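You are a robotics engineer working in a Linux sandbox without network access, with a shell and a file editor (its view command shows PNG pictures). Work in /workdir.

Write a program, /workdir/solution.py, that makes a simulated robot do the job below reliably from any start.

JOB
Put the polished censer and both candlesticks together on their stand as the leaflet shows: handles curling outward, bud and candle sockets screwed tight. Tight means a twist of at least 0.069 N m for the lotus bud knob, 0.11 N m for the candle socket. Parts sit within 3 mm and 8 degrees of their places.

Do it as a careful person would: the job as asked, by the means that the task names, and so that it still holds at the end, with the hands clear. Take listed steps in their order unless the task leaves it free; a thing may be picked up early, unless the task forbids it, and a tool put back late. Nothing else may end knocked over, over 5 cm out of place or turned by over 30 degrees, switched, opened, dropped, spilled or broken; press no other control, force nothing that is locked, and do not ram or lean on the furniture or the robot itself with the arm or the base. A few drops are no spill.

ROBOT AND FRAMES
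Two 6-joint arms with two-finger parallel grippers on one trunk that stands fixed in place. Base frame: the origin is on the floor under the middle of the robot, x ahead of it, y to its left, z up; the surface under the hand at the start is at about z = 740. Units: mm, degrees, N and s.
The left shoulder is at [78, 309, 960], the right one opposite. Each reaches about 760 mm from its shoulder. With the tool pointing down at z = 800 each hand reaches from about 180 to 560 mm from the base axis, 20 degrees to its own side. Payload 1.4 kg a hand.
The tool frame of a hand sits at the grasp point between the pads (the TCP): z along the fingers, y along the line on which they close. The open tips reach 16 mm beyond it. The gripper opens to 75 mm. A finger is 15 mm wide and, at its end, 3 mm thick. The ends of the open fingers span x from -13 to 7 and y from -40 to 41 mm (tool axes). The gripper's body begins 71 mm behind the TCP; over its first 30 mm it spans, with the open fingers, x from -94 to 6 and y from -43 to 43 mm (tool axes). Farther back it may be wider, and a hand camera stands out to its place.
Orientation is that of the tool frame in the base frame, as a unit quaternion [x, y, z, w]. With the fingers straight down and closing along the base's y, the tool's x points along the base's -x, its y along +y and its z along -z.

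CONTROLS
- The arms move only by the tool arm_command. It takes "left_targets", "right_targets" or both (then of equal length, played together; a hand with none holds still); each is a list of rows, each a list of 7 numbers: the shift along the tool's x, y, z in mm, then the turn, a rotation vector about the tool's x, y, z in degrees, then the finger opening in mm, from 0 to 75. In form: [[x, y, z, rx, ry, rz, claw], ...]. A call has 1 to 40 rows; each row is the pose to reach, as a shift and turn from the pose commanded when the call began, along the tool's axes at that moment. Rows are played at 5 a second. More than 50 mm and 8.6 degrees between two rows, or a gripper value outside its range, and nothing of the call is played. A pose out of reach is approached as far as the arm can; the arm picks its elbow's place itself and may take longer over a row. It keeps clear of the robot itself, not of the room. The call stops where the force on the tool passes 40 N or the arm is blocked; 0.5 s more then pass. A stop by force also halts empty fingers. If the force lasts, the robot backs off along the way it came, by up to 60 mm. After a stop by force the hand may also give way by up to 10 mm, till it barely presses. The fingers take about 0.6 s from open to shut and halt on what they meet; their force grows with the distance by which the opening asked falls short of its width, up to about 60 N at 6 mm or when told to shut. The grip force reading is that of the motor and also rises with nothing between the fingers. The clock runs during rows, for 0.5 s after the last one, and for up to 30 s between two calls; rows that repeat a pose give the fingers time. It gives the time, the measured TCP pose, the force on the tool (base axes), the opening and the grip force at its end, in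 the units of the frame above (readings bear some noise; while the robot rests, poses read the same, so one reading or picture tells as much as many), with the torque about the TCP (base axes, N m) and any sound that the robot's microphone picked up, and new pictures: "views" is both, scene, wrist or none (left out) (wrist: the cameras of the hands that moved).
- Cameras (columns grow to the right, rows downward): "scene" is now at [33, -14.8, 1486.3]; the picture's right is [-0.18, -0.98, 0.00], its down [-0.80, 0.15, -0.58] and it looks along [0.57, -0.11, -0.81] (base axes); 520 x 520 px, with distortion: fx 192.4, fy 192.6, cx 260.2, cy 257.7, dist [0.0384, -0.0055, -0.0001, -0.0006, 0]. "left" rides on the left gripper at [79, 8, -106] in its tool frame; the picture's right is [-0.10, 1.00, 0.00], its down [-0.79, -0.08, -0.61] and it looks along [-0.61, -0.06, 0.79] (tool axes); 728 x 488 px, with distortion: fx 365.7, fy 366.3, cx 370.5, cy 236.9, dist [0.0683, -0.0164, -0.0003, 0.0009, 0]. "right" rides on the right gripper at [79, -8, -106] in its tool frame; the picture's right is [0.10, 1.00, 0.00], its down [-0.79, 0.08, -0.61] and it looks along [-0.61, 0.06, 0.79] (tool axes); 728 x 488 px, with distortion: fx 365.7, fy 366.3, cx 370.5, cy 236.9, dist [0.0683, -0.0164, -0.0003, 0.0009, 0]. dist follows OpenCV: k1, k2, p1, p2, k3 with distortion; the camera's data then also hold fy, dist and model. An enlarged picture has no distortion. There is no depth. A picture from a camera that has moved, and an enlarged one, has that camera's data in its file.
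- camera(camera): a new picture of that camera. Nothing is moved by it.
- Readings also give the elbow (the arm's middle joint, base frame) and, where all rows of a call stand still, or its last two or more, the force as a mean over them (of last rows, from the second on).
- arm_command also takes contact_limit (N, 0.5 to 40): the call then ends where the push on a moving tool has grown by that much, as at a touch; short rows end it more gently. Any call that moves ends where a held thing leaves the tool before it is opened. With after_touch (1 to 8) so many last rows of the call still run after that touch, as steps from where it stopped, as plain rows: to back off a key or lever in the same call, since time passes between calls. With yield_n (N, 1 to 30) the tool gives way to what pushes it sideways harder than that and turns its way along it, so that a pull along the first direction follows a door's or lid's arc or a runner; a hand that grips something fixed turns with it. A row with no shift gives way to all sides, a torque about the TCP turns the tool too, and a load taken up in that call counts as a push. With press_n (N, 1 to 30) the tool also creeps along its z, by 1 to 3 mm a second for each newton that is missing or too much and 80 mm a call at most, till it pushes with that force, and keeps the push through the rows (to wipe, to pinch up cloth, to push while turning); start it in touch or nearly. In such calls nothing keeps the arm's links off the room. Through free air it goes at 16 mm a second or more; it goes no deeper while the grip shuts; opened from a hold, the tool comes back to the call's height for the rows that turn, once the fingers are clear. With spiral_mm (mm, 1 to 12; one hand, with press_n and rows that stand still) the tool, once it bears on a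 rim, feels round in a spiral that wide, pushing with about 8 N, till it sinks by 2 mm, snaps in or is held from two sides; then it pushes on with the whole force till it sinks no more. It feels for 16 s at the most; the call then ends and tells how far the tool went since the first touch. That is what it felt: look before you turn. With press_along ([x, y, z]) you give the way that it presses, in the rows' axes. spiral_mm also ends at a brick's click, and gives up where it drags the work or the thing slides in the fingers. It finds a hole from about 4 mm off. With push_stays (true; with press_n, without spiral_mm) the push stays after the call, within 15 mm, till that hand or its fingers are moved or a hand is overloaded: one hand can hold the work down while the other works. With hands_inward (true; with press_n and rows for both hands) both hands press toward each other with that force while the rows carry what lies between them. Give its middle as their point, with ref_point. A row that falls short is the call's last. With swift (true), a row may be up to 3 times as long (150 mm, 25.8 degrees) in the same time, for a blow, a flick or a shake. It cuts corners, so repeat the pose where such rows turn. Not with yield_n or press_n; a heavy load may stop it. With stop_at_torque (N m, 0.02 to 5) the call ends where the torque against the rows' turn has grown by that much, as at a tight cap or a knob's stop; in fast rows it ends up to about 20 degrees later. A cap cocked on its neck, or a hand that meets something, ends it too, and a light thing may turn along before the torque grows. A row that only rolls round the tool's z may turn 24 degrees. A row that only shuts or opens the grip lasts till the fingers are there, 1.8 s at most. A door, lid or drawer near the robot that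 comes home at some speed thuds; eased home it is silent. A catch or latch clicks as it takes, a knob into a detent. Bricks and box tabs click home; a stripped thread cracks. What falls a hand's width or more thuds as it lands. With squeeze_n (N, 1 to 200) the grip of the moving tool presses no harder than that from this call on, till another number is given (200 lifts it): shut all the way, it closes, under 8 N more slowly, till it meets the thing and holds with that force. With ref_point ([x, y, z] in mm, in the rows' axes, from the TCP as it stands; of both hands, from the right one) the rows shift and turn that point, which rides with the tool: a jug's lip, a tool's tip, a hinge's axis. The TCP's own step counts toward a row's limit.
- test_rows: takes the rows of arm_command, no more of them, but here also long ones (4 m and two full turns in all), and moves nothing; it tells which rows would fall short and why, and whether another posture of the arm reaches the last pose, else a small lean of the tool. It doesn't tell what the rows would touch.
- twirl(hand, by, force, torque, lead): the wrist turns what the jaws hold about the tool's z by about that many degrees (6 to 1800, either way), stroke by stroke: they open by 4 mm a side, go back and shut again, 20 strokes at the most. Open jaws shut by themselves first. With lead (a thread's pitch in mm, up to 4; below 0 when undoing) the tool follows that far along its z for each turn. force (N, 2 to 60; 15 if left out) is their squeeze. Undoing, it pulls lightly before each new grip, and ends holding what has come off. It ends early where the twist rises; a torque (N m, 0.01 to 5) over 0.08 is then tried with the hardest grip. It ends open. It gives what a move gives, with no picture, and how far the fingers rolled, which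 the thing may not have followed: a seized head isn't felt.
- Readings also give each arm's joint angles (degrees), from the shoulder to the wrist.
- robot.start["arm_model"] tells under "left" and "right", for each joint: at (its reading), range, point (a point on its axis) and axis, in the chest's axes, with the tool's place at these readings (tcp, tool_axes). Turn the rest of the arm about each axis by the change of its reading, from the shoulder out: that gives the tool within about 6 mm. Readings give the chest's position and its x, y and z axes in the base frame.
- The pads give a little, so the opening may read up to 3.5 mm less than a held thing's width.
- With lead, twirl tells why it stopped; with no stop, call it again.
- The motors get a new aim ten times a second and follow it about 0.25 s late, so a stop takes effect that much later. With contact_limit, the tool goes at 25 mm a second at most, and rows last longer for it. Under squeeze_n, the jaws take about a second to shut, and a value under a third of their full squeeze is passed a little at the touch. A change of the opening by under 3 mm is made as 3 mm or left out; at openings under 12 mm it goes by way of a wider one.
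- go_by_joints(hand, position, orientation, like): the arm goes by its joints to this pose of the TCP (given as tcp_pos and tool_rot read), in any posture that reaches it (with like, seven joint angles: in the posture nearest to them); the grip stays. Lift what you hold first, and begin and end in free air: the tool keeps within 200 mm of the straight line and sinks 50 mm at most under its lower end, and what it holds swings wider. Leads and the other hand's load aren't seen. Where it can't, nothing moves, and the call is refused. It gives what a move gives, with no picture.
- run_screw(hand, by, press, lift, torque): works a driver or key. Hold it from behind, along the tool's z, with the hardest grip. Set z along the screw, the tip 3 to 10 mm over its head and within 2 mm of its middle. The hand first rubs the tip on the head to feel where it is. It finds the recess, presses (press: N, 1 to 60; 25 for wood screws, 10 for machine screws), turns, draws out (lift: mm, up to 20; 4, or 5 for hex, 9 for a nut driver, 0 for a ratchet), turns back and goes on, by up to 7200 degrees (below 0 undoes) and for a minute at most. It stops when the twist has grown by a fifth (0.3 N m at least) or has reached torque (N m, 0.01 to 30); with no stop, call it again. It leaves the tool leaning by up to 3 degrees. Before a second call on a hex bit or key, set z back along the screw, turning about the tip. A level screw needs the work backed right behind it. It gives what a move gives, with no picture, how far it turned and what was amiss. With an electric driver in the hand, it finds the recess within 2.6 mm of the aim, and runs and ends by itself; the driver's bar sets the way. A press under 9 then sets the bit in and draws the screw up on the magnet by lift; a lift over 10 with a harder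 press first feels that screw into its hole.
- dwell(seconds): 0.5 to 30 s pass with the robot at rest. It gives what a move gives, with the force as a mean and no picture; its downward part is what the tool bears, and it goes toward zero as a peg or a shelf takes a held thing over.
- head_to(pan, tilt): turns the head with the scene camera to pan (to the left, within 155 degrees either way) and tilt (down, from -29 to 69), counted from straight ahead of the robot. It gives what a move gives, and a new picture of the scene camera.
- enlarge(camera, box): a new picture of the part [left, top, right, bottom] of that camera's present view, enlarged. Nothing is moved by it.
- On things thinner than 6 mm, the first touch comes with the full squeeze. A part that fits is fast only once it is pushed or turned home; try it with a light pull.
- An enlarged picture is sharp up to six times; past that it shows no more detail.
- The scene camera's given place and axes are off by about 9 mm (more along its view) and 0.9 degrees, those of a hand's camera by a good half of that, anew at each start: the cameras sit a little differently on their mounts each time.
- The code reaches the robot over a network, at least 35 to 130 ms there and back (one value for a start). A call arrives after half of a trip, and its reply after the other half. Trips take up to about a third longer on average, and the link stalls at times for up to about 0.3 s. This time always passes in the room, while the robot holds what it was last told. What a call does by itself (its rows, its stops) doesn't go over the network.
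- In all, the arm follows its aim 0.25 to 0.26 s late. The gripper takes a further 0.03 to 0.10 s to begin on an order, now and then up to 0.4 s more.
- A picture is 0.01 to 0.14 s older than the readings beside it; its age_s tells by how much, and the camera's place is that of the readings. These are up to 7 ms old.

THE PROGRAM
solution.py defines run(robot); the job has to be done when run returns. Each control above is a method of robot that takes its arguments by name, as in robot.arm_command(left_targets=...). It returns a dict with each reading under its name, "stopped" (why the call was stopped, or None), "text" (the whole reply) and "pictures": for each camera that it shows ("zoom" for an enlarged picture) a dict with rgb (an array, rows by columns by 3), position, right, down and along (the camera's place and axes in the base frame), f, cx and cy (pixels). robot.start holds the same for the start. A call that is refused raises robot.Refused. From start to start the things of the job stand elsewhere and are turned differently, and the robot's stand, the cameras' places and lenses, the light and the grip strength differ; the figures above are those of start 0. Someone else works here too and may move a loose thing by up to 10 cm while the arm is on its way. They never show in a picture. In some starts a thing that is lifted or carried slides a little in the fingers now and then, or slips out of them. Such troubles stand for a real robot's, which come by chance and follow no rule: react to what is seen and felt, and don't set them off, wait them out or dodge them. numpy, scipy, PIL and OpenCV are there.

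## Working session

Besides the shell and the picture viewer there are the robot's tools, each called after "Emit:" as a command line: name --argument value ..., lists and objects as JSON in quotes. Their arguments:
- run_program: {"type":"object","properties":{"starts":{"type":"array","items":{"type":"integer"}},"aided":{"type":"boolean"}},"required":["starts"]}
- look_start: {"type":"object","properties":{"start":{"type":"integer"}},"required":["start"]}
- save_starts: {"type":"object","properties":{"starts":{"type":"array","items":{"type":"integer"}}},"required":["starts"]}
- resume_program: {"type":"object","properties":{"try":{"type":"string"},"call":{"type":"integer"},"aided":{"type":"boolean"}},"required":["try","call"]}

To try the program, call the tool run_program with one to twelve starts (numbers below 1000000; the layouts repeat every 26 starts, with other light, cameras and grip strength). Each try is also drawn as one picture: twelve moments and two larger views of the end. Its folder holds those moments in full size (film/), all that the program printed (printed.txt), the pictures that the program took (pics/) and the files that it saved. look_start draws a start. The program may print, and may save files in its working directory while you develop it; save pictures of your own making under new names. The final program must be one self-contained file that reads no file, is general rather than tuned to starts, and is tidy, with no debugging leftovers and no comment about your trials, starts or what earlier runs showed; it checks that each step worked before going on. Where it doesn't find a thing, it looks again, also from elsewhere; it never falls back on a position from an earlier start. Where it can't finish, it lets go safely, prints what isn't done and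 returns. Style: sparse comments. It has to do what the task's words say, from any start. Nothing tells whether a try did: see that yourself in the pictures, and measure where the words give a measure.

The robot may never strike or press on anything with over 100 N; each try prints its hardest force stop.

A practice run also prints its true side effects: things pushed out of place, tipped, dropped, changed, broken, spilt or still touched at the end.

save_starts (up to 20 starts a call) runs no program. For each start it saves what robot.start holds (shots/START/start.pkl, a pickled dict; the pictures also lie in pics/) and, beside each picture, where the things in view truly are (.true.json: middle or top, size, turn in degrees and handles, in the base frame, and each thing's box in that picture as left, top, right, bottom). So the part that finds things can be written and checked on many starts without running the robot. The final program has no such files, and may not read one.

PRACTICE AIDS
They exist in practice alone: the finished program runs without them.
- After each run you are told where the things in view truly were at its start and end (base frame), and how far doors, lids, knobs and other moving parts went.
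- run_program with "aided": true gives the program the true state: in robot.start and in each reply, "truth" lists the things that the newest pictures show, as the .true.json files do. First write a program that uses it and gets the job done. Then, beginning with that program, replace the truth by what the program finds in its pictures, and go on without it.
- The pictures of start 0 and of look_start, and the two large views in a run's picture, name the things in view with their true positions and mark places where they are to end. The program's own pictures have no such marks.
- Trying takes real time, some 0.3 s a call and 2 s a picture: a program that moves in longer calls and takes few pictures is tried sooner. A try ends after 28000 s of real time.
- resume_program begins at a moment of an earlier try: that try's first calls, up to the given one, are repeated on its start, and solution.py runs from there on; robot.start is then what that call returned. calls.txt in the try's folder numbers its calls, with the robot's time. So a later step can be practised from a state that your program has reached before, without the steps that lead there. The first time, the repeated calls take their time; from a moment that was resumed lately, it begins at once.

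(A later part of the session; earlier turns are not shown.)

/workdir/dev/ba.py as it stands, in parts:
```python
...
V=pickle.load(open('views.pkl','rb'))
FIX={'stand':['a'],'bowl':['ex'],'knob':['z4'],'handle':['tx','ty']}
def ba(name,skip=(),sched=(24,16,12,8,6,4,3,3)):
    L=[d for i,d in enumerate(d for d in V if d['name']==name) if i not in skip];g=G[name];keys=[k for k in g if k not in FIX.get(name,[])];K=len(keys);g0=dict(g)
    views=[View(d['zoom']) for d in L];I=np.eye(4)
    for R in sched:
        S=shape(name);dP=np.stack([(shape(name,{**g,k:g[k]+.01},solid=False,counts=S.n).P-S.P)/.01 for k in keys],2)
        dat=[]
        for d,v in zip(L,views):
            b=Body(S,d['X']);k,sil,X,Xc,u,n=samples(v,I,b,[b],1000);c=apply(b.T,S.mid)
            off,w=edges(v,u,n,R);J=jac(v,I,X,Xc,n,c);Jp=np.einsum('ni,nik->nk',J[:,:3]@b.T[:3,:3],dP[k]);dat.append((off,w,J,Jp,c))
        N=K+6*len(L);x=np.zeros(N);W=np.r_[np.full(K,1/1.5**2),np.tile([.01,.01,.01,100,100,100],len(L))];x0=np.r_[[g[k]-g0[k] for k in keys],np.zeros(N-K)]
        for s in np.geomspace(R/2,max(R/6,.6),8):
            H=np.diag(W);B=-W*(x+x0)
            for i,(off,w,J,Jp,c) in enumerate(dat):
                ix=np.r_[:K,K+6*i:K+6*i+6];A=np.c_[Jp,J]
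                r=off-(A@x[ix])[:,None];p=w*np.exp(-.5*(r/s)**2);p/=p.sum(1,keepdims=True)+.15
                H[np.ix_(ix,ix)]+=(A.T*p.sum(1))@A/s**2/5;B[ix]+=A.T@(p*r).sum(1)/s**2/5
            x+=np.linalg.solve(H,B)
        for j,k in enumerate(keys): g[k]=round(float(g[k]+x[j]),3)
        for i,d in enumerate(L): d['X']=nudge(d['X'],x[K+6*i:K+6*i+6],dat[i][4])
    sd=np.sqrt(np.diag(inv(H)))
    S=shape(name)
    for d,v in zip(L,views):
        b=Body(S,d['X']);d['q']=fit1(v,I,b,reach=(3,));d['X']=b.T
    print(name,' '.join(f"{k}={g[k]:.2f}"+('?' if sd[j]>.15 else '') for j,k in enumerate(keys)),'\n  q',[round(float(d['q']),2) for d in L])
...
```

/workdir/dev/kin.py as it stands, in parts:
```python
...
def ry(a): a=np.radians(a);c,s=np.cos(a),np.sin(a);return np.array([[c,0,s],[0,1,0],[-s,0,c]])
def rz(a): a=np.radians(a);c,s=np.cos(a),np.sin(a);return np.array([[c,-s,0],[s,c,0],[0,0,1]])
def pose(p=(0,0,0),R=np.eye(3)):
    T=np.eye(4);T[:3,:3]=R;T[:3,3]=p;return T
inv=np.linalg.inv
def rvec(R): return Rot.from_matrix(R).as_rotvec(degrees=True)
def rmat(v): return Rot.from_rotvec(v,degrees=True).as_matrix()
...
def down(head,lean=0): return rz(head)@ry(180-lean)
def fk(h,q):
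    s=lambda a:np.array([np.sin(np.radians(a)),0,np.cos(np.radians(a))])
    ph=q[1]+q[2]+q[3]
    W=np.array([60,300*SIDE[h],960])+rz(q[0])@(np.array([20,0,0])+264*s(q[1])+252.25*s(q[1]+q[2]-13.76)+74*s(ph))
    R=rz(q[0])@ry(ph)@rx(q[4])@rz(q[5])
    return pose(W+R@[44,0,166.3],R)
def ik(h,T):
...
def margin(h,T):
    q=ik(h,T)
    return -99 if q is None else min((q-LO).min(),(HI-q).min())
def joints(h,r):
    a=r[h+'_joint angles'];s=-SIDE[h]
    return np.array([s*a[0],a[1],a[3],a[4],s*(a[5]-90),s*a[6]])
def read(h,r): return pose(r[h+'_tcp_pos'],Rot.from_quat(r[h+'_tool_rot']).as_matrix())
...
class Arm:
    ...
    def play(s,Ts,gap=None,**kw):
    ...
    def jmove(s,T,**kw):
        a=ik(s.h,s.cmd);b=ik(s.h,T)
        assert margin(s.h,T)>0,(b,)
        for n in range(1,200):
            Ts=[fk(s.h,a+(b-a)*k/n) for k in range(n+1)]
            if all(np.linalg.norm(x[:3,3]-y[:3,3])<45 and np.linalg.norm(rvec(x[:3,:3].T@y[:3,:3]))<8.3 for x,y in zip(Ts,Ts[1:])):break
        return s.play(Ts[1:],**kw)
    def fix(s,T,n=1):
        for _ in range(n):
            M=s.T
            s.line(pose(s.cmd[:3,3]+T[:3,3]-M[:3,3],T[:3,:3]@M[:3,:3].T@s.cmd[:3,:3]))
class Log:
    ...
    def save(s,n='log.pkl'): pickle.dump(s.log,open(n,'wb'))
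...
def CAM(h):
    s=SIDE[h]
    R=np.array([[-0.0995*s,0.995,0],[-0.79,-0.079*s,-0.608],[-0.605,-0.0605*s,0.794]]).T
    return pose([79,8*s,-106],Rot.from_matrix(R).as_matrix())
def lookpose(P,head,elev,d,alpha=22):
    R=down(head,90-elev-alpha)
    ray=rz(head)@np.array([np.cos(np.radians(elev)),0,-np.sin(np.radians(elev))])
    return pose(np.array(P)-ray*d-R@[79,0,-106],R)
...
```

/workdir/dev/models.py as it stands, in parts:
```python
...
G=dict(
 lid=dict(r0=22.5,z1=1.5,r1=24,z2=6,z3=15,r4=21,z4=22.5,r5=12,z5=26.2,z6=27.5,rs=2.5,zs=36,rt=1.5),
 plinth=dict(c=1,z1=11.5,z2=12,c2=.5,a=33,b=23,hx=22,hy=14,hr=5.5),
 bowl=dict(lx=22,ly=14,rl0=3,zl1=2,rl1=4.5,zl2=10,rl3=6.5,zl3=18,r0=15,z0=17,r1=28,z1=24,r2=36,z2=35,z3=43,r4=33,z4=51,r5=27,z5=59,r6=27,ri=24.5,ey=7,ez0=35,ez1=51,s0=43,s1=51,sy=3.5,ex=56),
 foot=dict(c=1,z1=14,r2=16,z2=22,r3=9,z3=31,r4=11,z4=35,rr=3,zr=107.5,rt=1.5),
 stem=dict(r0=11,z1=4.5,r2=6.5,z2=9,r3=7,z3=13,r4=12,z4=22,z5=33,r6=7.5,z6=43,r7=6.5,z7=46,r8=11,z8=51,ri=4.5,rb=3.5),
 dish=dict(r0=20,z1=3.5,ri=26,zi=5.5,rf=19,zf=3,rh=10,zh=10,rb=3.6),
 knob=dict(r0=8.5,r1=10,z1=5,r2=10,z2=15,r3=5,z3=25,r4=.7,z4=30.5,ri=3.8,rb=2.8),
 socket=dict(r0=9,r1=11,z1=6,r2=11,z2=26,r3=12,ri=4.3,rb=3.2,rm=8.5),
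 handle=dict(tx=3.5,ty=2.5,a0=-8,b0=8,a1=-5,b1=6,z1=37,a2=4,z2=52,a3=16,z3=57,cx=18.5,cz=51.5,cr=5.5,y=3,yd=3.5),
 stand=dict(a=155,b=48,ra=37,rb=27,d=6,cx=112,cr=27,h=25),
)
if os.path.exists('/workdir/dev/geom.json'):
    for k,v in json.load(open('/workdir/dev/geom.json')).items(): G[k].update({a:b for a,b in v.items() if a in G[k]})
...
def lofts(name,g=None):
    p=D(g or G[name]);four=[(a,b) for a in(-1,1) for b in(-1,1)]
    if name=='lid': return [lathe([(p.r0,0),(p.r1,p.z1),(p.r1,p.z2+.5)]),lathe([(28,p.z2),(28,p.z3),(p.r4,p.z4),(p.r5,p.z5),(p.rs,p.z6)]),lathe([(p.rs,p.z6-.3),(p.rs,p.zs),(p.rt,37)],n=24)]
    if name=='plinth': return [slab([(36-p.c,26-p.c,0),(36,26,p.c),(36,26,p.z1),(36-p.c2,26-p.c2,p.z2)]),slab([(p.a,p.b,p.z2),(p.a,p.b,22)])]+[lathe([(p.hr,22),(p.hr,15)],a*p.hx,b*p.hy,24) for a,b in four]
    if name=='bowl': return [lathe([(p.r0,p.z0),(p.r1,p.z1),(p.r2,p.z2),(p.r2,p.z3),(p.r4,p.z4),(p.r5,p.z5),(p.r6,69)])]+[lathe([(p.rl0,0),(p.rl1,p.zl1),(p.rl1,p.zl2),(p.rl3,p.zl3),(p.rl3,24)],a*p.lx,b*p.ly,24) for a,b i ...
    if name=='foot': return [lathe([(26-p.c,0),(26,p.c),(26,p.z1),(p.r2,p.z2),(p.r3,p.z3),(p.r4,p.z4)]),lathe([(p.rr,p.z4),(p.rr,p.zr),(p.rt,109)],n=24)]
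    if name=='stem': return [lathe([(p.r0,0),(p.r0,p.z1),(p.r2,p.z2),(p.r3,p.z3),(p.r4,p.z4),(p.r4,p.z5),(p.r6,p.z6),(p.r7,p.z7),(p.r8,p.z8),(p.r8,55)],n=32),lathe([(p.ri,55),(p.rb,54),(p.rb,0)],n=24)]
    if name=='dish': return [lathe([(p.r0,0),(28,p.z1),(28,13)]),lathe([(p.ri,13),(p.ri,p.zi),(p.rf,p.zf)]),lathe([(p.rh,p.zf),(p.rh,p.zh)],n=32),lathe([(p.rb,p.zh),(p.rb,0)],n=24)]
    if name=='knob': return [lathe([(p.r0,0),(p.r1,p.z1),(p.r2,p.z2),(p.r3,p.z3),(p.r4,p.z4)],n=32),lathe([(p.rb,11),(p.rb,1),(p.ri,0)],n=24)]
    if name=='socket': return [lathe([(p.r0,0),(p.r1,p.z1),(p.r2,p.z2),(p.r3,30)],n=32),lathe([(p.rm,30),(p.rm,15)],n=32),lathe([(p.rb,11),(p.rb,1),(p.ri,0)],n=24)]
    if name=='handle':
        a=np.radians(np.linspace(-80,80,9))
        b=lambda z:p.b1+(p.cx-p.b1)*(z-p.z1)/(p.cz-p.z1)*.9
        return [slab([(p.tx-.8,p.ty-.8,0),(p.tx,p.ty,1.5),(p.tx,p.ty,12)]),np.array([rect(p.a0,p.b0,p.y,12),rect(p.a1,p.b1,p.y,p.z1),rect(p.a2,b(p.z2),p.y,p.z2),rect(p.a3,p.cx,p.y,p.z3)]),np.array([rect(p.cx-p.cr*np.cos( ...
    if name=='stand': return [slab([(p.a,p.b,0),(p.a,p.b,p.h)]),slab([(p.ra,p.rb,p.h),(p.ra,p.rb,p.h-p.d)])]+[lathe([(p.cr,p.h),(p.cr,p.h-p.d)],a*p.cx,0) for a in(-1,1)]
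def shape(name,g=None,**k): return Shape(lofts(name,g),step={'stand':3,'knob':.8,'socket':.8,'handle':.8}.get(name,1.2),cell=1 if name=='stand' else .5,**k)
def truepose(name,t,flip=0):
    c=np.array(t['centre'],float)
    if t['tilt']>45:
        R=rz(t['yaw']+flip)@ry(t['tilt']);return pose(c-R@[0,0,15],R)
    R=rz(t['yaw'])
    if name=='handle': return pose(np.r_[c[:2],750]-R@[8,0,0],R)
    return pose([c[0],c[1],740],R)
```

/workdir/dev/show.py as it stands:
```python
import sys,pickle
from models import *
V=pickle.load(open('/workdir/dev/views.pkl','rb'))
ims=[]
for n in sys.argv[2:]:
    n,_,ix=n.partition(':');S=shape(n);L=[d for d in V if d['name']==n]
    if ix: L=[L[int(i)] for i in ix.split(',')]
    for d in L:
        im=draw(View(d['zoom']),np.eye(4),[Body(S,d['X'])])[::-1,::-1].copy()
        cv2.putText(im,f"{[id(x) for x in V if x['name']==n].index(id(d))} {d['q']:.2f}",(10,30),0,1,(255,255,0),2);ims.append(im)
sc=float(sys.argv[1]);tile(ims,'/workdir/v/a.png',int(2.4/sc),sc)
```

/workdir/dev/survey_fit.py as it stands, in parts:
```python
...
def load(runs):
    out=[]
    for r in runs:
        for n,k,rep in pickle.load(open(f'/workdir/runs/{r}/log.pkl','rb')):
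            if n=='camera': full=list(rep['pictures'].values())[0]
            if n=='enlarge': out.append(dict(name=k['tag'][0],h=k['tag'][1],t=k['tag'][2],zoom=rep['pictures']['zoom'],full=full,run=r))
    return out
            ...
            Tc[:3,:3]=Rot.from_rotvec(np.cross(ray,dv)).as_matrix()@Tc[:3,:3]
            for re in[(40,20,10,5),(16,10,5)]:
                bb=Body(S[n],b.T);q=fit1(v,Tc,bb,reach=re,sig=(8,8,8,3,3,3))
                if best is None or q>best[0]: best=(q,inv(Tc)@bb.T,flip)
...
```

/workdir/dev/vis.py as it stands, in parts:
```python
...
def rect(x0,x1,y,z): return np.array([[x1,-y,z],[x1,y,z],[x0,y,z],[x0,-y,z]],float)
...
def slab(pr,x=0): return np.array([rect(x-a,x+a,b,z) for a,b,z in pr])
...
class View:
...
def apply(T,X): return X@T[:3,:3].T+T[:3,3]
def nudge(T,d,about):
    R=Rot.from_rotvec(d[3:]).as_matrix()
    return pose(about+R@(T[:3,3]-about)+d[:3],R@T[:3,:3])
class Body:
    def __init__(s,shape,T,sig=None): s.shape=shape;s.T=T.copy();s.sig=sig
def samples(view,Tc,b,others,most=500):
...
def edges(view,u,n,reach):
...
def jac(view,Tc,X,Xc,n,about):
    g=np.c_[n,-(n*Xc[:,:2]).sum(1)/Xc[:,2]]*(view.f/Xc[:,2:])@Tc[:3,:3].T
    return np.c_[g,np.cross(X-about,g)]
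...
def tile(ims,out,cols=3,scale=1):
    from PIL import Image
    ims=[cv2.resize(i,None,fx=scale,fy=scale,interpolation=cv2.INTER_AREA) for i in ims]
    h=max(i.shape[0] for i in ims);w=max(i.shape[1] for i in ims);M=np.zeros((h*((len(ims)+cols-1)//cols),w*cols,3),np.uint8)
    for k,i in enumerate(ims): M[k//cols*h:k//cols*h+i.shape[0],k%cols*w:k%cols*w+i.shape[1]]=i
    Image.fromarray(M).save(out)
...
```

View /workdir/v/a.png

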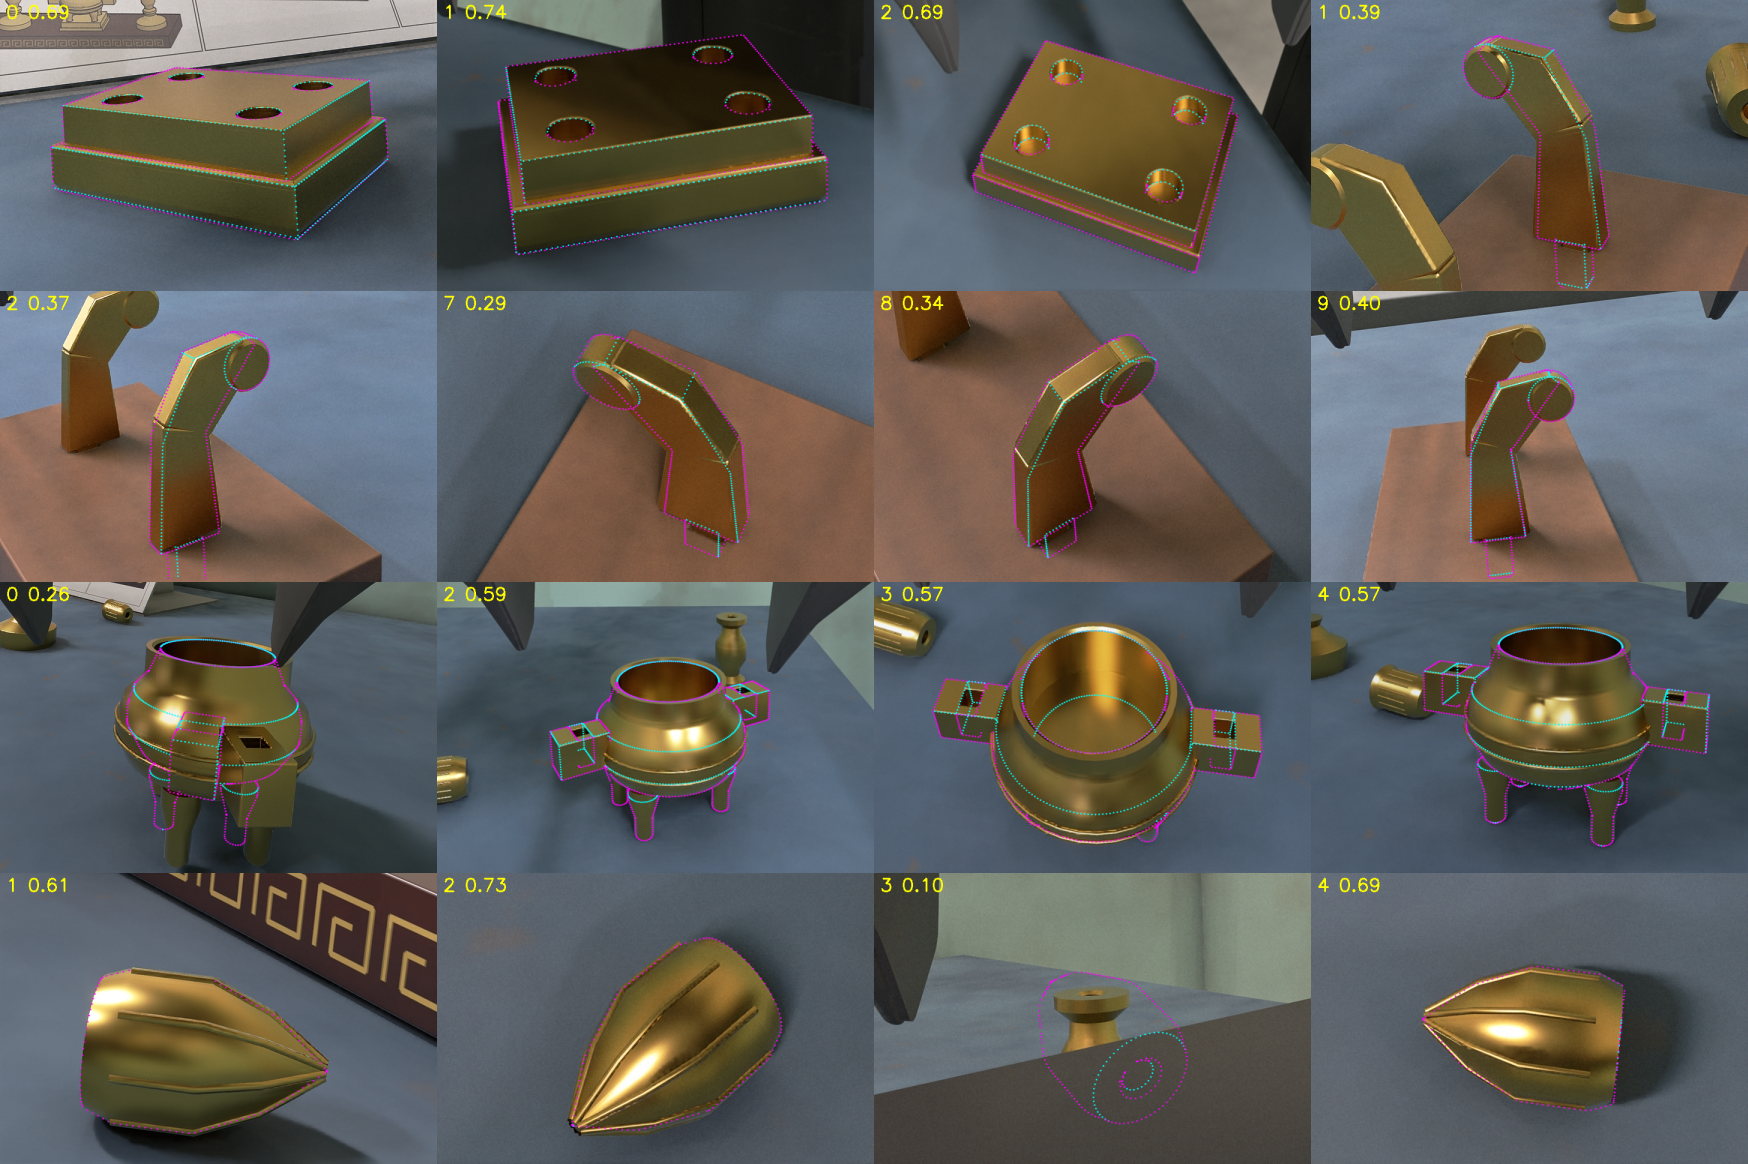

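```bash
cd /workdir/dev; python3 - <<'EOF'
import json
g=json.load(open('geom.json'))
g['bowl'].update(r6=27,ri=24,sy=3.4,s0=41,s1=48,r5=27,z5=60,r4=33.5,z4=52,H=69,rl0=2.5,zl1=1.5,rl1=4,r2=36.3,z2=37,z3=44)
g['lid'].update(r0=21.5,z1=2,r1=23.5,z2=6.7,zs=35.8,rt=1.5,H=37,r5=12,z5=26.8)
g['plinth'].update(z1=11.3,z2=12,c2=.6,a=33,b=24,H=22,B=26)
g['stem'].update(ri=4.6,rb=3.6);g['dish'].update(H=13,rf=20,zi=4.5);g['foot'].update(H=109)
g['knob'].update(r4=.6,r1=10,z1=4,r2=10.1,z2=14.5,r3=6.3,z3=23)
g['handle'].update(yd=3.5,b2=12,z4=47,z0=12.3)
g['stand'].update(h=25,d=6,b=48)
json.dump(g,open('geom.json','w'))
s=open('models.py').read()
s=s.replace("lid=dict(","lid=dict(H=37,").replace("bowl=dict(","bowl=dict(H=69,").replace("plinth=dict(","plinth=dict(H=22,B=26,").replace("foot=dict(","foot=dict(H=109,").replace("dish=dict(","dish=dict(H=13,").replace("handle=dict(","handle=dict(b2=12,z0=12,")
s=s.replace("(p.rt,37)","(p.rt,p.H)").replace("(p.r6,69)","(p.r6,p.H)").replace("(p.ri,69)","(p.ri,p.H)").replace("(p.rt,109)","(p.rt,p.H)").replace("(28,13)","(28,p.H)").replace("(p.ri,13)","(p.ri,p.H)")
s=s.replace("slab([(36-p.c,26-p.c,0),(36,26,p.c),(36,26,p.z1),(36-p.c2,26-p.c2,p.z2)])","slab([(36-p.c,p.B-p.c,0),(36,p.B,p.c),(36,p.B,p.z1),(36-p.c2,p.B-p.c2,p.z2)])").replace("(p.a,p.b,22)","(p.a,p.b,p.H)").replace("(p.hr,22)","(p.hr,p.H)")
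s=s.replace("rect(p.a0,p.b0,p.y,12),rect(p.a1,p.b1,p.y,p.z1),rect(p.a2,b(p.z2),p.y,p.z2),rect(p.a3,p.cx,p.y,p.z3)","rect(p.a0,p.b0,p.y,p.z0),rect(p.a1,p.b1,p.y,p.z1),rect(p.a1+(p.a2-p.a1)*(46-p.z1)/(p.z2-p.z1),p.b2,p.y,46),rect(p.a2,p.cx,p.y,p.z2),rect(p.a3,p.cx,p.y,p.z3)")
s=s.replace("cell=1 if","crease=33,cell=1 if")
open('models.py','w').write(s)
s=open('ba.py').read()
s=s.replace("sched=(24,16,12,8,6,4,3,3)","sched=(8,6,5,4,4,3,3,3)").replace("'handle':['tx','ty']","'handle':['tx','ty','z3','z0']")
open('ba.py','w').write(s)
s=open('survey_fit.py').read()
s=s.replace("for re in[(40,20,10,5),(16,10,5)]:\n                bb=Body(S[n],b.T);","for re,dz in itertools.product([(40,20,10,5,3),(16,10,5,3)],(-8,0,8)):\n                bb=Body(S[n],pose(dv*dz)@b.T);")
open('survey_fit.py','w').write(s)
EOF
python3 survey_fit.py 007_start2 013_start4 014_start15 >/dev/null; python3 ba.py lid plinth bowl foot stem dish knob socket handle stand ; python3 show.py .8 lid:0,3 bowl:3,4 stand:0,2 handle:7,1 socket:1
```

```text
lid H=36.51? r0=20.71? z1=1.23? r1=23.82 z2=6.24? z3=15.26? r4=21.97 z4=22.31? r5=9.96? z5=27.32? z6=27.90? rs=2.46 zs=35.80? rt=2.54 
  q [0.74, 0.76, 0.82, 0.72, 0.75, 0.79, 0.73, 0.82, 0.82]
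plinth H=21.14 B=25.89 c=0.03 z1=12.80 z2=11.62 c2=-0.06 a=33.10 b=24.06 hx=21.05 hy=13.98 hr=5.16 
  q [0.62, 0.68, 0.67, 0.61, 0.73]
bowl H=68.77 lx=21.12 ly=13.97 rl0=2.02? zl1=1.42 rl1=3.87 zl2=10.59? rl3=7.01 zl3=21.47? r0=14.62? z0=17.93? r1=32.73 z1=28.83 r2=36.51 z2=37.84? z3=43.56? r4=33.87 z4=51.85? r5=27.36 z5=58.09 r6=26.94 ri=23.86 ey=6.87 ez0=36.72 ez1=53.29 s0=40.81 s1=47.67 sy=3.34 
  q [0.63, 0.56, 0.59, 0.6, 0.59, 0.61, 0.55, 0.64]
foot H=107.85? c=1.04? z1=15.28? r2=14.09? z2=21.47? r3=9.06 z3=28.84? r4=11.05 z4=33.63? rr=2.98 zr=107.78? rt=3.09 
  q [0.8, 0.79, 0.74, 0.78, 0.76, 0.74, 0.76]
stem r0=11.49 z1=3.89 r2=6.96 z2=7.99 r3=7.48 z3=13.02 r4=11.94 z4=20.93 z5=34.00 r6=7.48 z6=41.75? r7=6.91 z7=47.00 r8=11.47 z8=50.97 ri=4.77 rb=3.59 
  q [0.88, 0.83, 0.68, 0.88, 0.73, 0.77, 0.82, 0.84, 0.74, 0.79, 0.84, 0.87, 0.83, 0.87]
dish H=13.02 r0=22.03? z1=4.00 ri=25.90 zi=4.12 rf=20.00? zf=3.10 rh=10.05 zh=10.03 rb=3.59 
  q [0.83, 0.77, 0.87, 0.77, 0.71, 0.68, 0.81, 0.75]
knob r0=8.64 r1=10.02 z1=3.59 r2=10.02 z2=14.35 r3=6.23 z3=23.23 r4=0.78 ri=3.83 rb=2.84 
  q [0.77, 0.75, 0.71, 0.74, 0.77]
socket r0=8.99 r1=11.04 z1=5.09 r2=11.02 z2=26.92 r3=12.52 ri=4.40 rb=3.34 rm=7.90 
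  q [0.75, 0.87, 0.79, 0.74, 0.69, 0.8, 0.55, 0.86, 0.68, 0.77, 0.76, 0.69, 0.74, 0.7, 0.79, 0.74, 0.82]
handle b2=11.57? a0=-7.53 b0=8.68 a1=-5.92? b1=4.79? z1=41.47 a2=2.82? z2=55.35 a3=14.67? cx=17.08? cz=50.77 cr=6.33 y=2.87 yd=2.94 
  q [0.66, 0.57, 0.61, 0.7, 0.52, 0.6, 0.52, 0.52, 0.57, 0.54]
stand b=47.71 ra=36.57 rb=26.53 d=5.79? cx=115.09 cr=26.70 h=22.98? 
  q [0.9]
```

View /workdir/v/a.png

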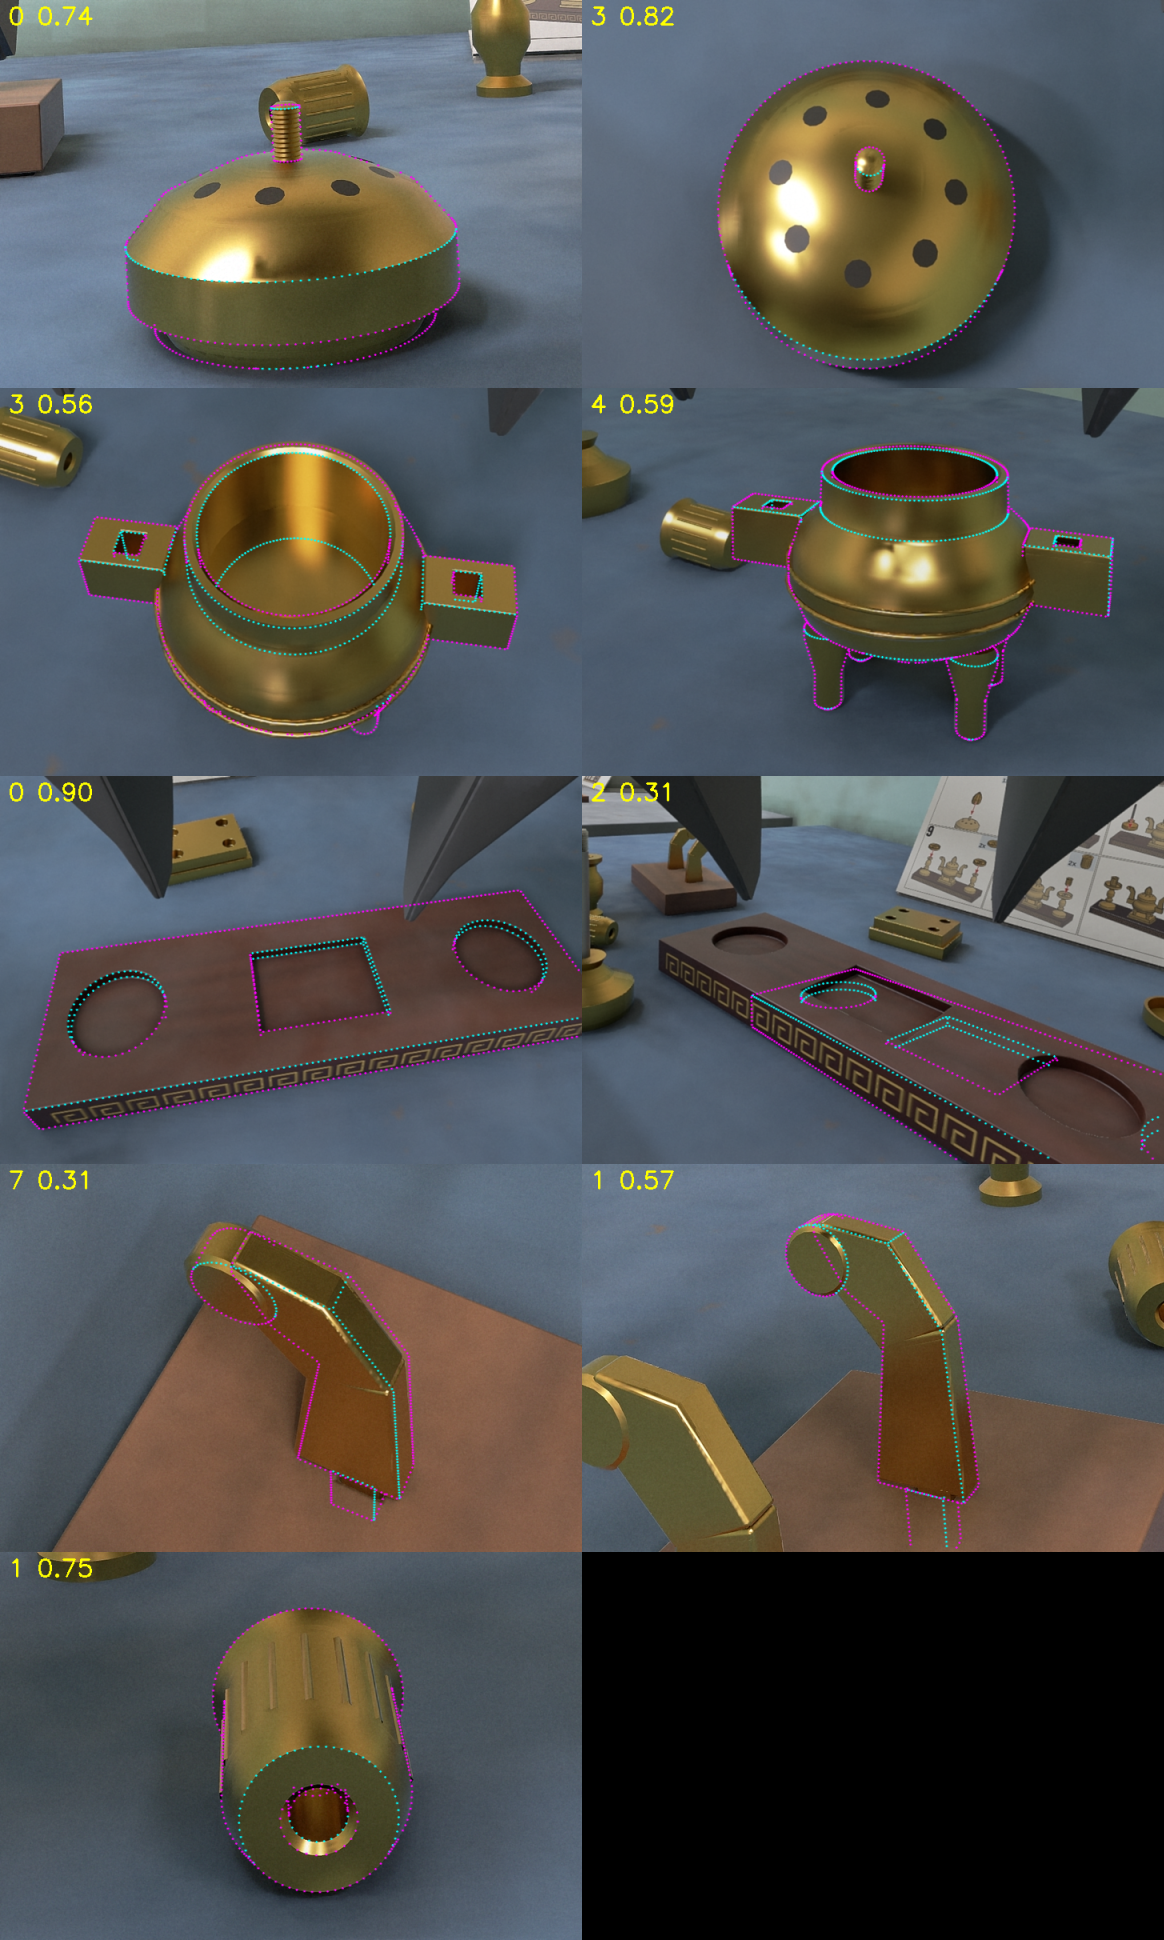

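```bash
cd /workdir/dev; python3 - <<'EOF'
import json
g=json.load(open('geom.json'))
g['stem'].update(r0=11.5,z1=4,r2=7,z2=8,r3=7.5,z3=13,r4=12,z4=21,z5=34,r6=7.5,z6=42,r7=7,z7=47,r8=11.5,z8=51,ri=4.8,rb=3.6)
g['dish'].update(H=13,r0=22,z1=4,ri=26,zi=4,rf=20,zf=3.5,rh=10,zh=10,rb=3.6)
g['socket'].update(r0=9,r1=11,z1=5,r2=11,z2=27,r3=12.5,ri=4.4,rb=3.3,rm=8)
g['foot'].update(H=108.5,c=1,z1=15,r2=15,z2=21,r3=9,z3=28.5,r4=11,z4=33.3,rr=3,zr=107.3,rt=1.8)
g['lid'].update(H=36.6,r0=21.5,z1=2,r1=23.4,z2=6,z3=15,r4=22,z4=22,r5=10,z5=27,z6=27.7,rs=2.5,zs=35.6,rt=1.5)
g['plinth'].update(H=22,B=26,c=1,z1=12,z2=12.7,c2=.6,a=33,b=24,hx=21,hy=14,hr=5.15)
g['handle'].update(b2=11,a0=-7.5,b0=7.5,a1=-5.5,b1=5.5,z1=38,a2=3,z2=54.5,a3=16,cx=17.5,cz=51,cr=6.3,y=3,yd=3.4,tx=3,ty=3)
json.dump(g,open('geom.json','w'))
EOF
cat >> vis.py <<'EOF'
def info(sig): return np.diag(1/np.r_[sig[:3],np.radians(sig[3:])]**2)
def fit(views,Tc,cam_sig,bodies,others=(),reach=(16,8,4,3),pivot=(0,0,130)):
    """Fits camera and bodies to the edges; a body with sig None stays where it is."""
    free=[b for b in bodies if b.sig is not None];N=6+6*len(free);W=np.zeros((N,N));W[:6,:6]=info(cam_sig)
    for i,b in enumerate(free): W[6+6*i:12+6*i,6+6*i:12+6*i]=info(b.sig)
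    total=np.zeros(N)
    for R in reach:
        pv=apply(Tc,np.array(pivot,float));dat=[]
        for b in bodies:
            c=b.T[:3,3]
            for v in views:
                k,sil,X,Xc,u,n=samples(v,Tc,b,[*bodies,*others],300)
                if len(k)<8: continue
                off,w=edges(v,u,n,R);J=np.zeros((len(k),N));J[:,:6]=-jac(v,Tc,X,Xc,n,pv)
                if b.sig is not None: i=6+6*free.index(b);J[:,i:i+6]=jac(v,Tc,X,Xc,n,c)
                px=b.shape.len[k].mean()*v.f/Xc[:,2].mean()
                dat.append((b,off,w,J,np.full(len(k),min(1,px/6)/10)))
        if not dat: return Tc,None
        off,w,J,m=(np.concatenate([d[i] for d in dat]) for i in(1,2,3,4));d=np.zeros(N)
        for s in np.geomspace(R/2,max(R/6,.6),8):
            r=off-(J@d)[:,None];p=w*np.exp(-.5*(r/s)**2);p/=p.sum(1,keepdims=True)+.15
            H=(J.T*(m*p.sum(1)))@J/s**2+W
            d=d+np.linalg.solve(H,J.T@(m*(p*r).sum(1))/s**2-W@(total+d))
        total+=d;Tc=nudge(Tc,d[:6],pv)
        for i,b in enumerate(free): b.T=nudge(b.T,d[6+6*i:12+6*i],b.T[:3,3])
    for b in bodies:
        q=[(w*np.exp(-.5*(off-(J@d)[:,None])**2)).max(1) for o,off,w,J,_ in dat if o is b]
        b.q=np.concatenate(q).mean() if q else 0;b.seen=sum(map(len,q))
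    return Tc,inv(H)
EOF
cat > campose.py <<'EOF'
import pickle,json
from models import *
V=pickle.load(open('views.pkl','rb'));S={n:shape(n) for n in G};out=[]
logs={r:pickle.load(open(f'/workdir/runs/{r}/log.pkl','rb')) for r in {d['run'] for d in V}}
for d in V:
    log=logs[d['run']];truth=log[0][2]['truth']
    if d['q']<.45: continue
    i=[j for j,(n,k,r) in enumerate(log) if n=='camera' and np.allclose(list(r['pictures'].values())[0]['position'],d['full']['position'])][0]
    h=d['h'];reads=[r for n,k,r in log[:i] if h+'_tcp_pos' in r];v=View(d['full'])
    B=[Body(S[t['name'].split()[-1]],truepose(t['name'].split()[-1],t),(.3,.3,.01,.01,.01,.3)) for t in truth if t['name'].split()[-1] in('stand','plinth','bowl','lid','foot','stem','dish') and not(d['run'][:3]=='007' and 'bowl' in t['name'])]
    T=truepose(d['name'],d['t']);Tc=v.T.copy()
    if d['t']['tilt']<45:
        up=Tc[:3,:3]@d['X'][:3,2];Tc[:3,:3]=Rot.from_rotvec(np.cross(up,[0,0,1])).as_matrix()@Tc[:3,:3]
    mid=S[d['name']].mid;P=apply(T,mid);best=None
    for yaw in(-4,-2,0,2,4):
        T1=pose(R=rz(yaw)@Tc[:3,:3]);T1[:3,3]=P-T1[:3,:3]@apply(d['X'],mid)
        BB=[Body(b.shape,b.T) for b in B]
        T1,C=fit([v],T1,(5,5,5,2,2,2),BB,reach=(12,6,3),pivot=apply(d['X'],mid))
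        sc=sum(b.q*b.seen for b in BB)/max(1,sum(b.seen for b in BB))
        if best is None or sc>best[0]: best=(sc,T1)
    T1,C=fit([v],best[1],(5,5,5,2,2,2),B,reach=(3,3))
    if C is None: continue
    sd=np.sqrt(np.diag(C)[:6])*[1,1,1,57,57,57]
    q=joints(h,reads[-1]);E=T1@inv(CAM(h));M=v.T@inv(CAM(h))
    out.append(dict(run=d['run'],h=h,q=q,qprev=joints(h,reads[-2]),T=T1,read=v.T,sc=best[0],sd=sd,C=C[:6,:6]))
    if best[0]>.45 and sd[3:].max()<.25: print(d['run'][:3],h[0],f'{best[0]:.2f}',q.round(0),(E[:3,3]-M[:3,3]).round(1),rvec(M[:3,:3].T@E[:3,:3]).round(1))
pickle.dump(out,open('cams.pkl','wb'))
EOF
time python3 campose.py
```

```text
007 r 0.55 [ 15.  -1. 170. -42.  -0.   0.] [13.  -0.2 -8.5] [ 1.1  2.8 -2.8]
007 r 0.50 [ 16.   8. 130.  20.  -0.   0.] [ 9.2 -2.  -9.4] [ 1.   2.8 -2.6]
007 r 0.47 [16. 58. 58. 83. -0. -0.] [ 6.3 -1.8 -9.3] [ 1.2  1.6 -2.1]
007 r 0.64 [ 12.  10. 142. -23.  -0.   0.] [  9.6   1.3 -11.4] [ 0.7  2.4 -2.9]
007 r 0.65 [12. 28. 88. 41. -0. -0.] [ 7.2  0.8 -9.8] [ 0.8  2.3 -2.7]
007 r 0.53 [ 24.  37. 117. -26.   0.   0.] [12.2 -1.1 -9.8] [ 1.   2.5 -3.1]
007 l 0.62 [-25.  48.  94. -15.   0.   0.] [-4.9 -2.4  0.4] [ 0.1 -0.  -1.1]
007 l 0.55 [-31.  -4. 128.  34.   0.   1.] [-5.1 -1.1 -2. ] [-0.1 -0.6 -1.5]
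007 l 0.49 [11. 51. 73. 43. 40. 70.] [-6.  -0.8 -0.2] [-1.1 -0.8 -1. ]
007 l 0.54 [ -2.   8. 168. -44.  -1.  -1.] [-0.4 -2.5  0.7] [ 0.3 -0.8 -0.9]
007 l 0.52 [ -1.  12. 128.  19.  -0.  -0.] [-2.3 -2.9 -0.8] [ 0.2 -0.8 -1.3]
007 l 0.58 [23. 57. 55. 58. 41. 74.] [-5.7 -0.7 -1.3] [-0.9 -1.1 -1.1]Traceback (most recent call last):
  File "/workdir/dev/campose.py", line 19, in <module>
    sc=sum(b.q*b.seen for b in BB)/max(1,sum(b.seen for b in BB))
       ~~~^^^^^^^^^^^^^^^^^^^^^^^^
  File "/workdir/dev/campose.py", line 19, in <genexpr>
    sc=sum(b.q*b.seen for b in BB)/max(1,sum(b.seen for b in BB))
           ^^^
AttributeError: 'Body' object has no attribute 'q'

real	0m7.656s
user	0m9.647s
sys	0m0.387s
```

```bash
cd /workdir/dev; sed -i 's/s.T=T.copy();s.sig=sig/s.T=T.copy();s.sig=sig;s.q=0;s.seen=0/' vis.py; export OPENBLAS_NUM_THREADS=1; python3 campose.py | tail -n +13 | awk 'NR%2==0'; cat > armfit.py <<'EOF'
import pickle
from models import *
from scipy.optimize import least_squares
D_=[d for d in pickle.load(open('cams.pkl','rb')) if d['sc']>.45 and d['sd'][3:].max()<.3]
keys=sorted({(d['run'],d['h']) for d in D_});print([(k,sum((d['run'],d['h'])==k for d in D_)) for k in keys])
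def lever(h,q):
    s=lambda a:np.sin(np.radians(a));T=fk(h,q);R=T[:3,:3];ph=q[1]+q[2]+q[3];A=rz(q[0])@ry(ph)
    g=R@[0,0,70.]
    t5=-np.cross(g,[0,0,1])@A[:,1]/1000*.8+.074*s(ph)*1.2
    t6=-np.cross(g,[0,0,1])@A[:,0]/1000*.8
    t4=t5+.252*s(q[1]+q[2]-13.76)*2.2;t2=t4+.264*s(q[1])*3.8
    return np.array([0,t2,t4,t5,t6,0])*9.8
def res(x,mode):
    r=[]
    for d in D_:
        k=keys.index((d['run'],d['h']));p=x[12+18*k:30+18*k];h=d['h'];q=ik(h,d['read']@inv(CAM(h)));q=d['q']
        M=inv(fk(h,q))@d['read']
        dq=p[:6]+(x[:6]*lever(h,q) if mode>0 else 0)+(x[6:12]*np.sign(q-d['qprev'])*(abs(q-d['qprev'])>.5) if mode>1 else 0)+(p[12:]*lever(h,q) if mode>2 else 0)
        T=fk(h,q+dq)@M@pose(p[6:9],rmat(p[9:12]))
        pv=np.array([0,0,130.])
        r.append(np.r_[apply(T,pv)-apply(d['T'],pv),rvec(T[:3,:3]@d['T'][:3,:3].T)/.15])
    P=x[12:].reshape(-1,18)
    return np.r_[np.ravel(r),(P/np.r_[[2]*6,[3]*3,[.4]*3,[1]*6]).ravel(),x[:12]]
for mode in(0,1,2,3):
    s=least_squares(res,np.zeros(12+18*len(keys)),args=(mode,),loss='soft_l1');r=s.fun[:6*len(D_)].reshape(-1,6)*[1,1,1,.15,.15,.15]
    print('mode',mode,'rms',np.sqrt((r**2).mean(0)),'med',np.median(abs(r),0),s.x[:12])
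    if mode==2:
        for k,p in zip(keys,s.x[12:].reshape(-1,18)): print(k,p[:12])
EOF
python3 armfit.py
```

```text
013 r 0.47 [-39.  12. 122.  36. -14. -53.] [-10.3  -8.3  10. ] [ 3.1 -0.7 -1.4]
013 r 0.66 [ -6.  11. 114.  51.   7.  51.] [-3.1  0.5 11.3] [-2.2 -3.  -0.1]
013 r 0.46 [-7. 29. 90. 68.  0.  0.] [-3.1 -2.   7. ] [ 1.7 -3.8 -0.5]
013 r 0.46 [-35.  -6. 147.  22. -38. -60.] [-13.7 -11.    8.2] [ 2.5  0.5 -2.3]
013 r 0.58 [ -32.   24.  107.   65.  -35. -114.] [ -5.  -13.8   3.7] [ 1.5  3.2 -2.9]
013 r 0.63 [ -9.  51.  39.  77. -16. -55.] [-8.2 -4.7 10.7] [ 3.8 -0.8 -1.5]
014 r 0.60 [-34.  18. 126.   9. -34. -46.] [-2.2  2.  -0.3] [ 1.8 -0.9  2.9]
014 r 0.54 [ -34.   41.   83.   65.  -36. -103.] [-7.4  0.4 -7.3] [1.4 1.2 2.2]
014 r 0.55 [ 22.  -9. 140.  45.   5.  46.] [ 4.   6.1 -5.5] [-1.4 -3.1  4. ]
014 r 0.53 [-16. -28. 159.  44. -42. -77.] [-7.5  1.9 -4. ] [1.6 0.6 1.9]
014 r 0.61 [ 66.  15. 115.  64.  35. 111.] [ 4.6 10.2 -6.4] [-3.1 -1.   5.6]
014 r 0.50 [44. 26. 97. 66.  1.  1.] [ -8.1   8.5 -10.9] [ 1.4 -3.1  3.7]
014 r 0.54 [ 39.   0. 126.  45. -15. -54.] [-10.5   4.5  -5.9] [ 2.4 -0.4  3. ]
014 l 0.54 [-32.   1. 151.   6.  37.  55.] [10.3 13.9 -0.8] [1.1 1.1 1.5]
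014 l 0.50 [23. 25. 97. 54.  6. 49.] [-5.1  7.7  8.7] [0.9 1.1 2.2]
[(('007_start2', 'left'), 7), (('007_start2', 'right'), 6), (('013_start4', 'right'), 13), (('014_start15', 'left'), 4), (('014_start15', 'right'), 14)]
mode 0 rms [2.68 3.13 3.09 0.23 0.27 0.19] med [0.94 1.8  1.49 0.18 0.11 0.11] [0. 0. 0. 0. 0. 0. 0. 0. 0. 0. 0. 0.]
mode 1 rms [2.46 3.16 2.92 0.22 0.3  0.18] med [0.94 1.59 1.5  0.14 0.13 0.08] [ 0.    0.05  0.08  0.5   0.63 -0.   -0.    0.   -0.    0.   -0.   -0.  ]
mode 2 rms [2.55 3.13 2.88 0.22 0.28 0.18] med [1.11 1.43 1.28 0.14 0.13 0.09] [ 0.    0.05  0.05  0.46  0.49  0.   -0.   -0.11 -0.19 -0.3  -0.06  0.03]
('007_start2', 'left') [ 0.56 -1.22  0.88 -0.94  0.96 -0.92 -5.2  -2.22  1.2  -0.23  0.41  0.4 ]
('007_start2', 'right') [ 0.1   1.02 -1.74  1.83  1.12 -2.57  0.42  0.23 11.36  0.25  0.04 -0.06]
('013_start4', 'right') [  0.51  -2.84   3.36  -4.76   1.74   0.01   0.04   3.25 -12.96   0.07   0.29   0.15]
('014_start15', 'left') [ -0.96   0.5   -1.34   1.39  -0.25   1.55   6.14  -3.48 -14.49   0.04   0.16   0.04]
('014_start15', 'right') [ 1.01 -1.47  2.64 -4.23  1.34  4.67  4.45 -1.54 -0.26 -0.5  -0.02 -0.02]
mode 3 rms [2.22 3.2  2.18 0.21 0.37 0.17] med [0.7  1.48 0.67 0.1  0.1  0.09] [ 0.    0.02  0.05  0.3   0.46 -0.    0.   -0.15  0.06 -0.1  -0.05  0.04]
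```

```bash
cd /workdir; cat > solution.py <<'EOF'
import sys; sys.path.insert(0,'/workdir/dev')
from kin import *
def run(robot):
    robot=Log(robot)
    A=Arm(robot,'right');L=Arm(robot,'left')
    T=pose([380,40,930],down(0,0));L.jmove(T);L.fix(T)
    for g in (75,40,0):
        L.play([L.cmd],gap=g);robot.tag=('own',g,L.T)
        robot.enlarge(camera='left',box=[200,150,530,370])
    L.play([L.cmd],gap=75)
    for hd,e in[(90,5),(60,5),(110,-5),(75,30)]:
        T=lookpose([380,40,950],hd,e,260)
        if margin('right',T)<1: print('skip',hd,e);continue
        A.jmove(T);robot.tag=('other',75,L.T)
        robot.enlarge(camera='right',box=[200,20,560,260])
    robot.save()
EOF
```

```text
(no output)
```

Emit:
run_program --starts '[11]' --aided true

```text
start 11: the program ran to its end; ended at 15 s after 15 calls; force stops 0; side effects: none; picture: runs/015_start11/film.png
truly, at the start (base frame, mm): altar stand middle [424.0, -4.0, 752.0], turned -90.0 degrees; censer plinth middle [298.0, 46.0, 751.0], turned -74.0 degrees; censer bowl middle [661.0, -346.0, 774.0], turned 177.0 degrees; censer lid middle [296.0, -101.0, 758.0], turned 25.0 degrees; censer handle middle [521.0, 380.0, 779.0], turned -35.0 degrees; candlestick foot middle [308.0, 172.0, 794.0], turned 26.0 degrees; candlestick stem middle [561.0, 117.0, 767.0], turned -23.0 degrees; wax dish middle [499.0, 228.0, 746.0], turned 24.0 degrees; censer handle middle [490.0, 334.0, 779.0], turned -35.0 degrees; candlestick foot middle [587.0, -69.0, 794.0], turned 146.0 degrees; candlestick stem middle [396.0, -374.0, 767.0], turned 135.0 degrees; wax dish middle [515.0, -352.0, 746.0], turned 144.0 degrees; lotus bud knob middle [522.0, 0.0, 750.0], turned 161.0 degrees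; candle socket middle [647.0, 295.0, 751.0], turned -127.0 degrees; candle socket middle [426.0, -218.0, 751.0], turned -37.0 degrees; handle block middle [497.0, 362.0, 751.0], turned -125.0 degrees
truly, at the end (base frame, mm): altar stand middle [424.0, -4.0, 752.0], turned -90.0 degrees; censer plinth middle [298.0, 46.0, 751.0], turned -74.0 degrees; censer bowl middle [661.0, -346.0, 774.0], turned 177.0 degrees; censer lid middle [296.0, -101.0, 758.0], turned 25.0 degrees; censer handle middle [521.0, 380.0, 779.0], turned -35.0 degrees; candlestick foot middle [308.0, 172.0, 794.0], turned 26.0 degrees; candlestick stem middle [561.0, 117.0, 767.0], turned -23.0 degrees; wax dish middle [499.0, 228.0, 746.0], turned 24.0 degrees; candlestick foot middle [587.0, -69.0, 794.0], turned 146.0 degrees; candlestick stem middle [396.0, -374.0, 767.0], turned 135.0 degrees; wax dish middle [515.0, -352.0, 746.0], turned 144.0 degrees; lotus bud knob middle [522.0, 0.0, 750.0], turned 161.0 degrees; candle socket middle [647.0, 295.0, 751.0], turned -127.0 degrees; candle socket middle [426.0, -218.0, 751.0], turned -37.0 degrees; handle block middle [497.0, 362.0, 751.0], turned -125.0 degrees; censer leaflet middle [778.0, 15.0, 873.0], turned -88.0 degrees
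skip 110 -5
```

```bash
cd /workdir; R=$(ls -d runs/* | tail -1); cd dev; python3 - <<EOF
from vis import *
ims=[]
for n,k,r in pickle.load(open('../$R/log.pkl','rb')):
    if n=='enlarge':
        im=r['pictures']['zoom']['rgb'];ims.append(np.clip((im/255.)**.7*280,0,255).astype(np.uint8))
tile(ims[:1]+ims[2:],'../v/a.png',2,1)
EOF
```

```text
(no output)
```

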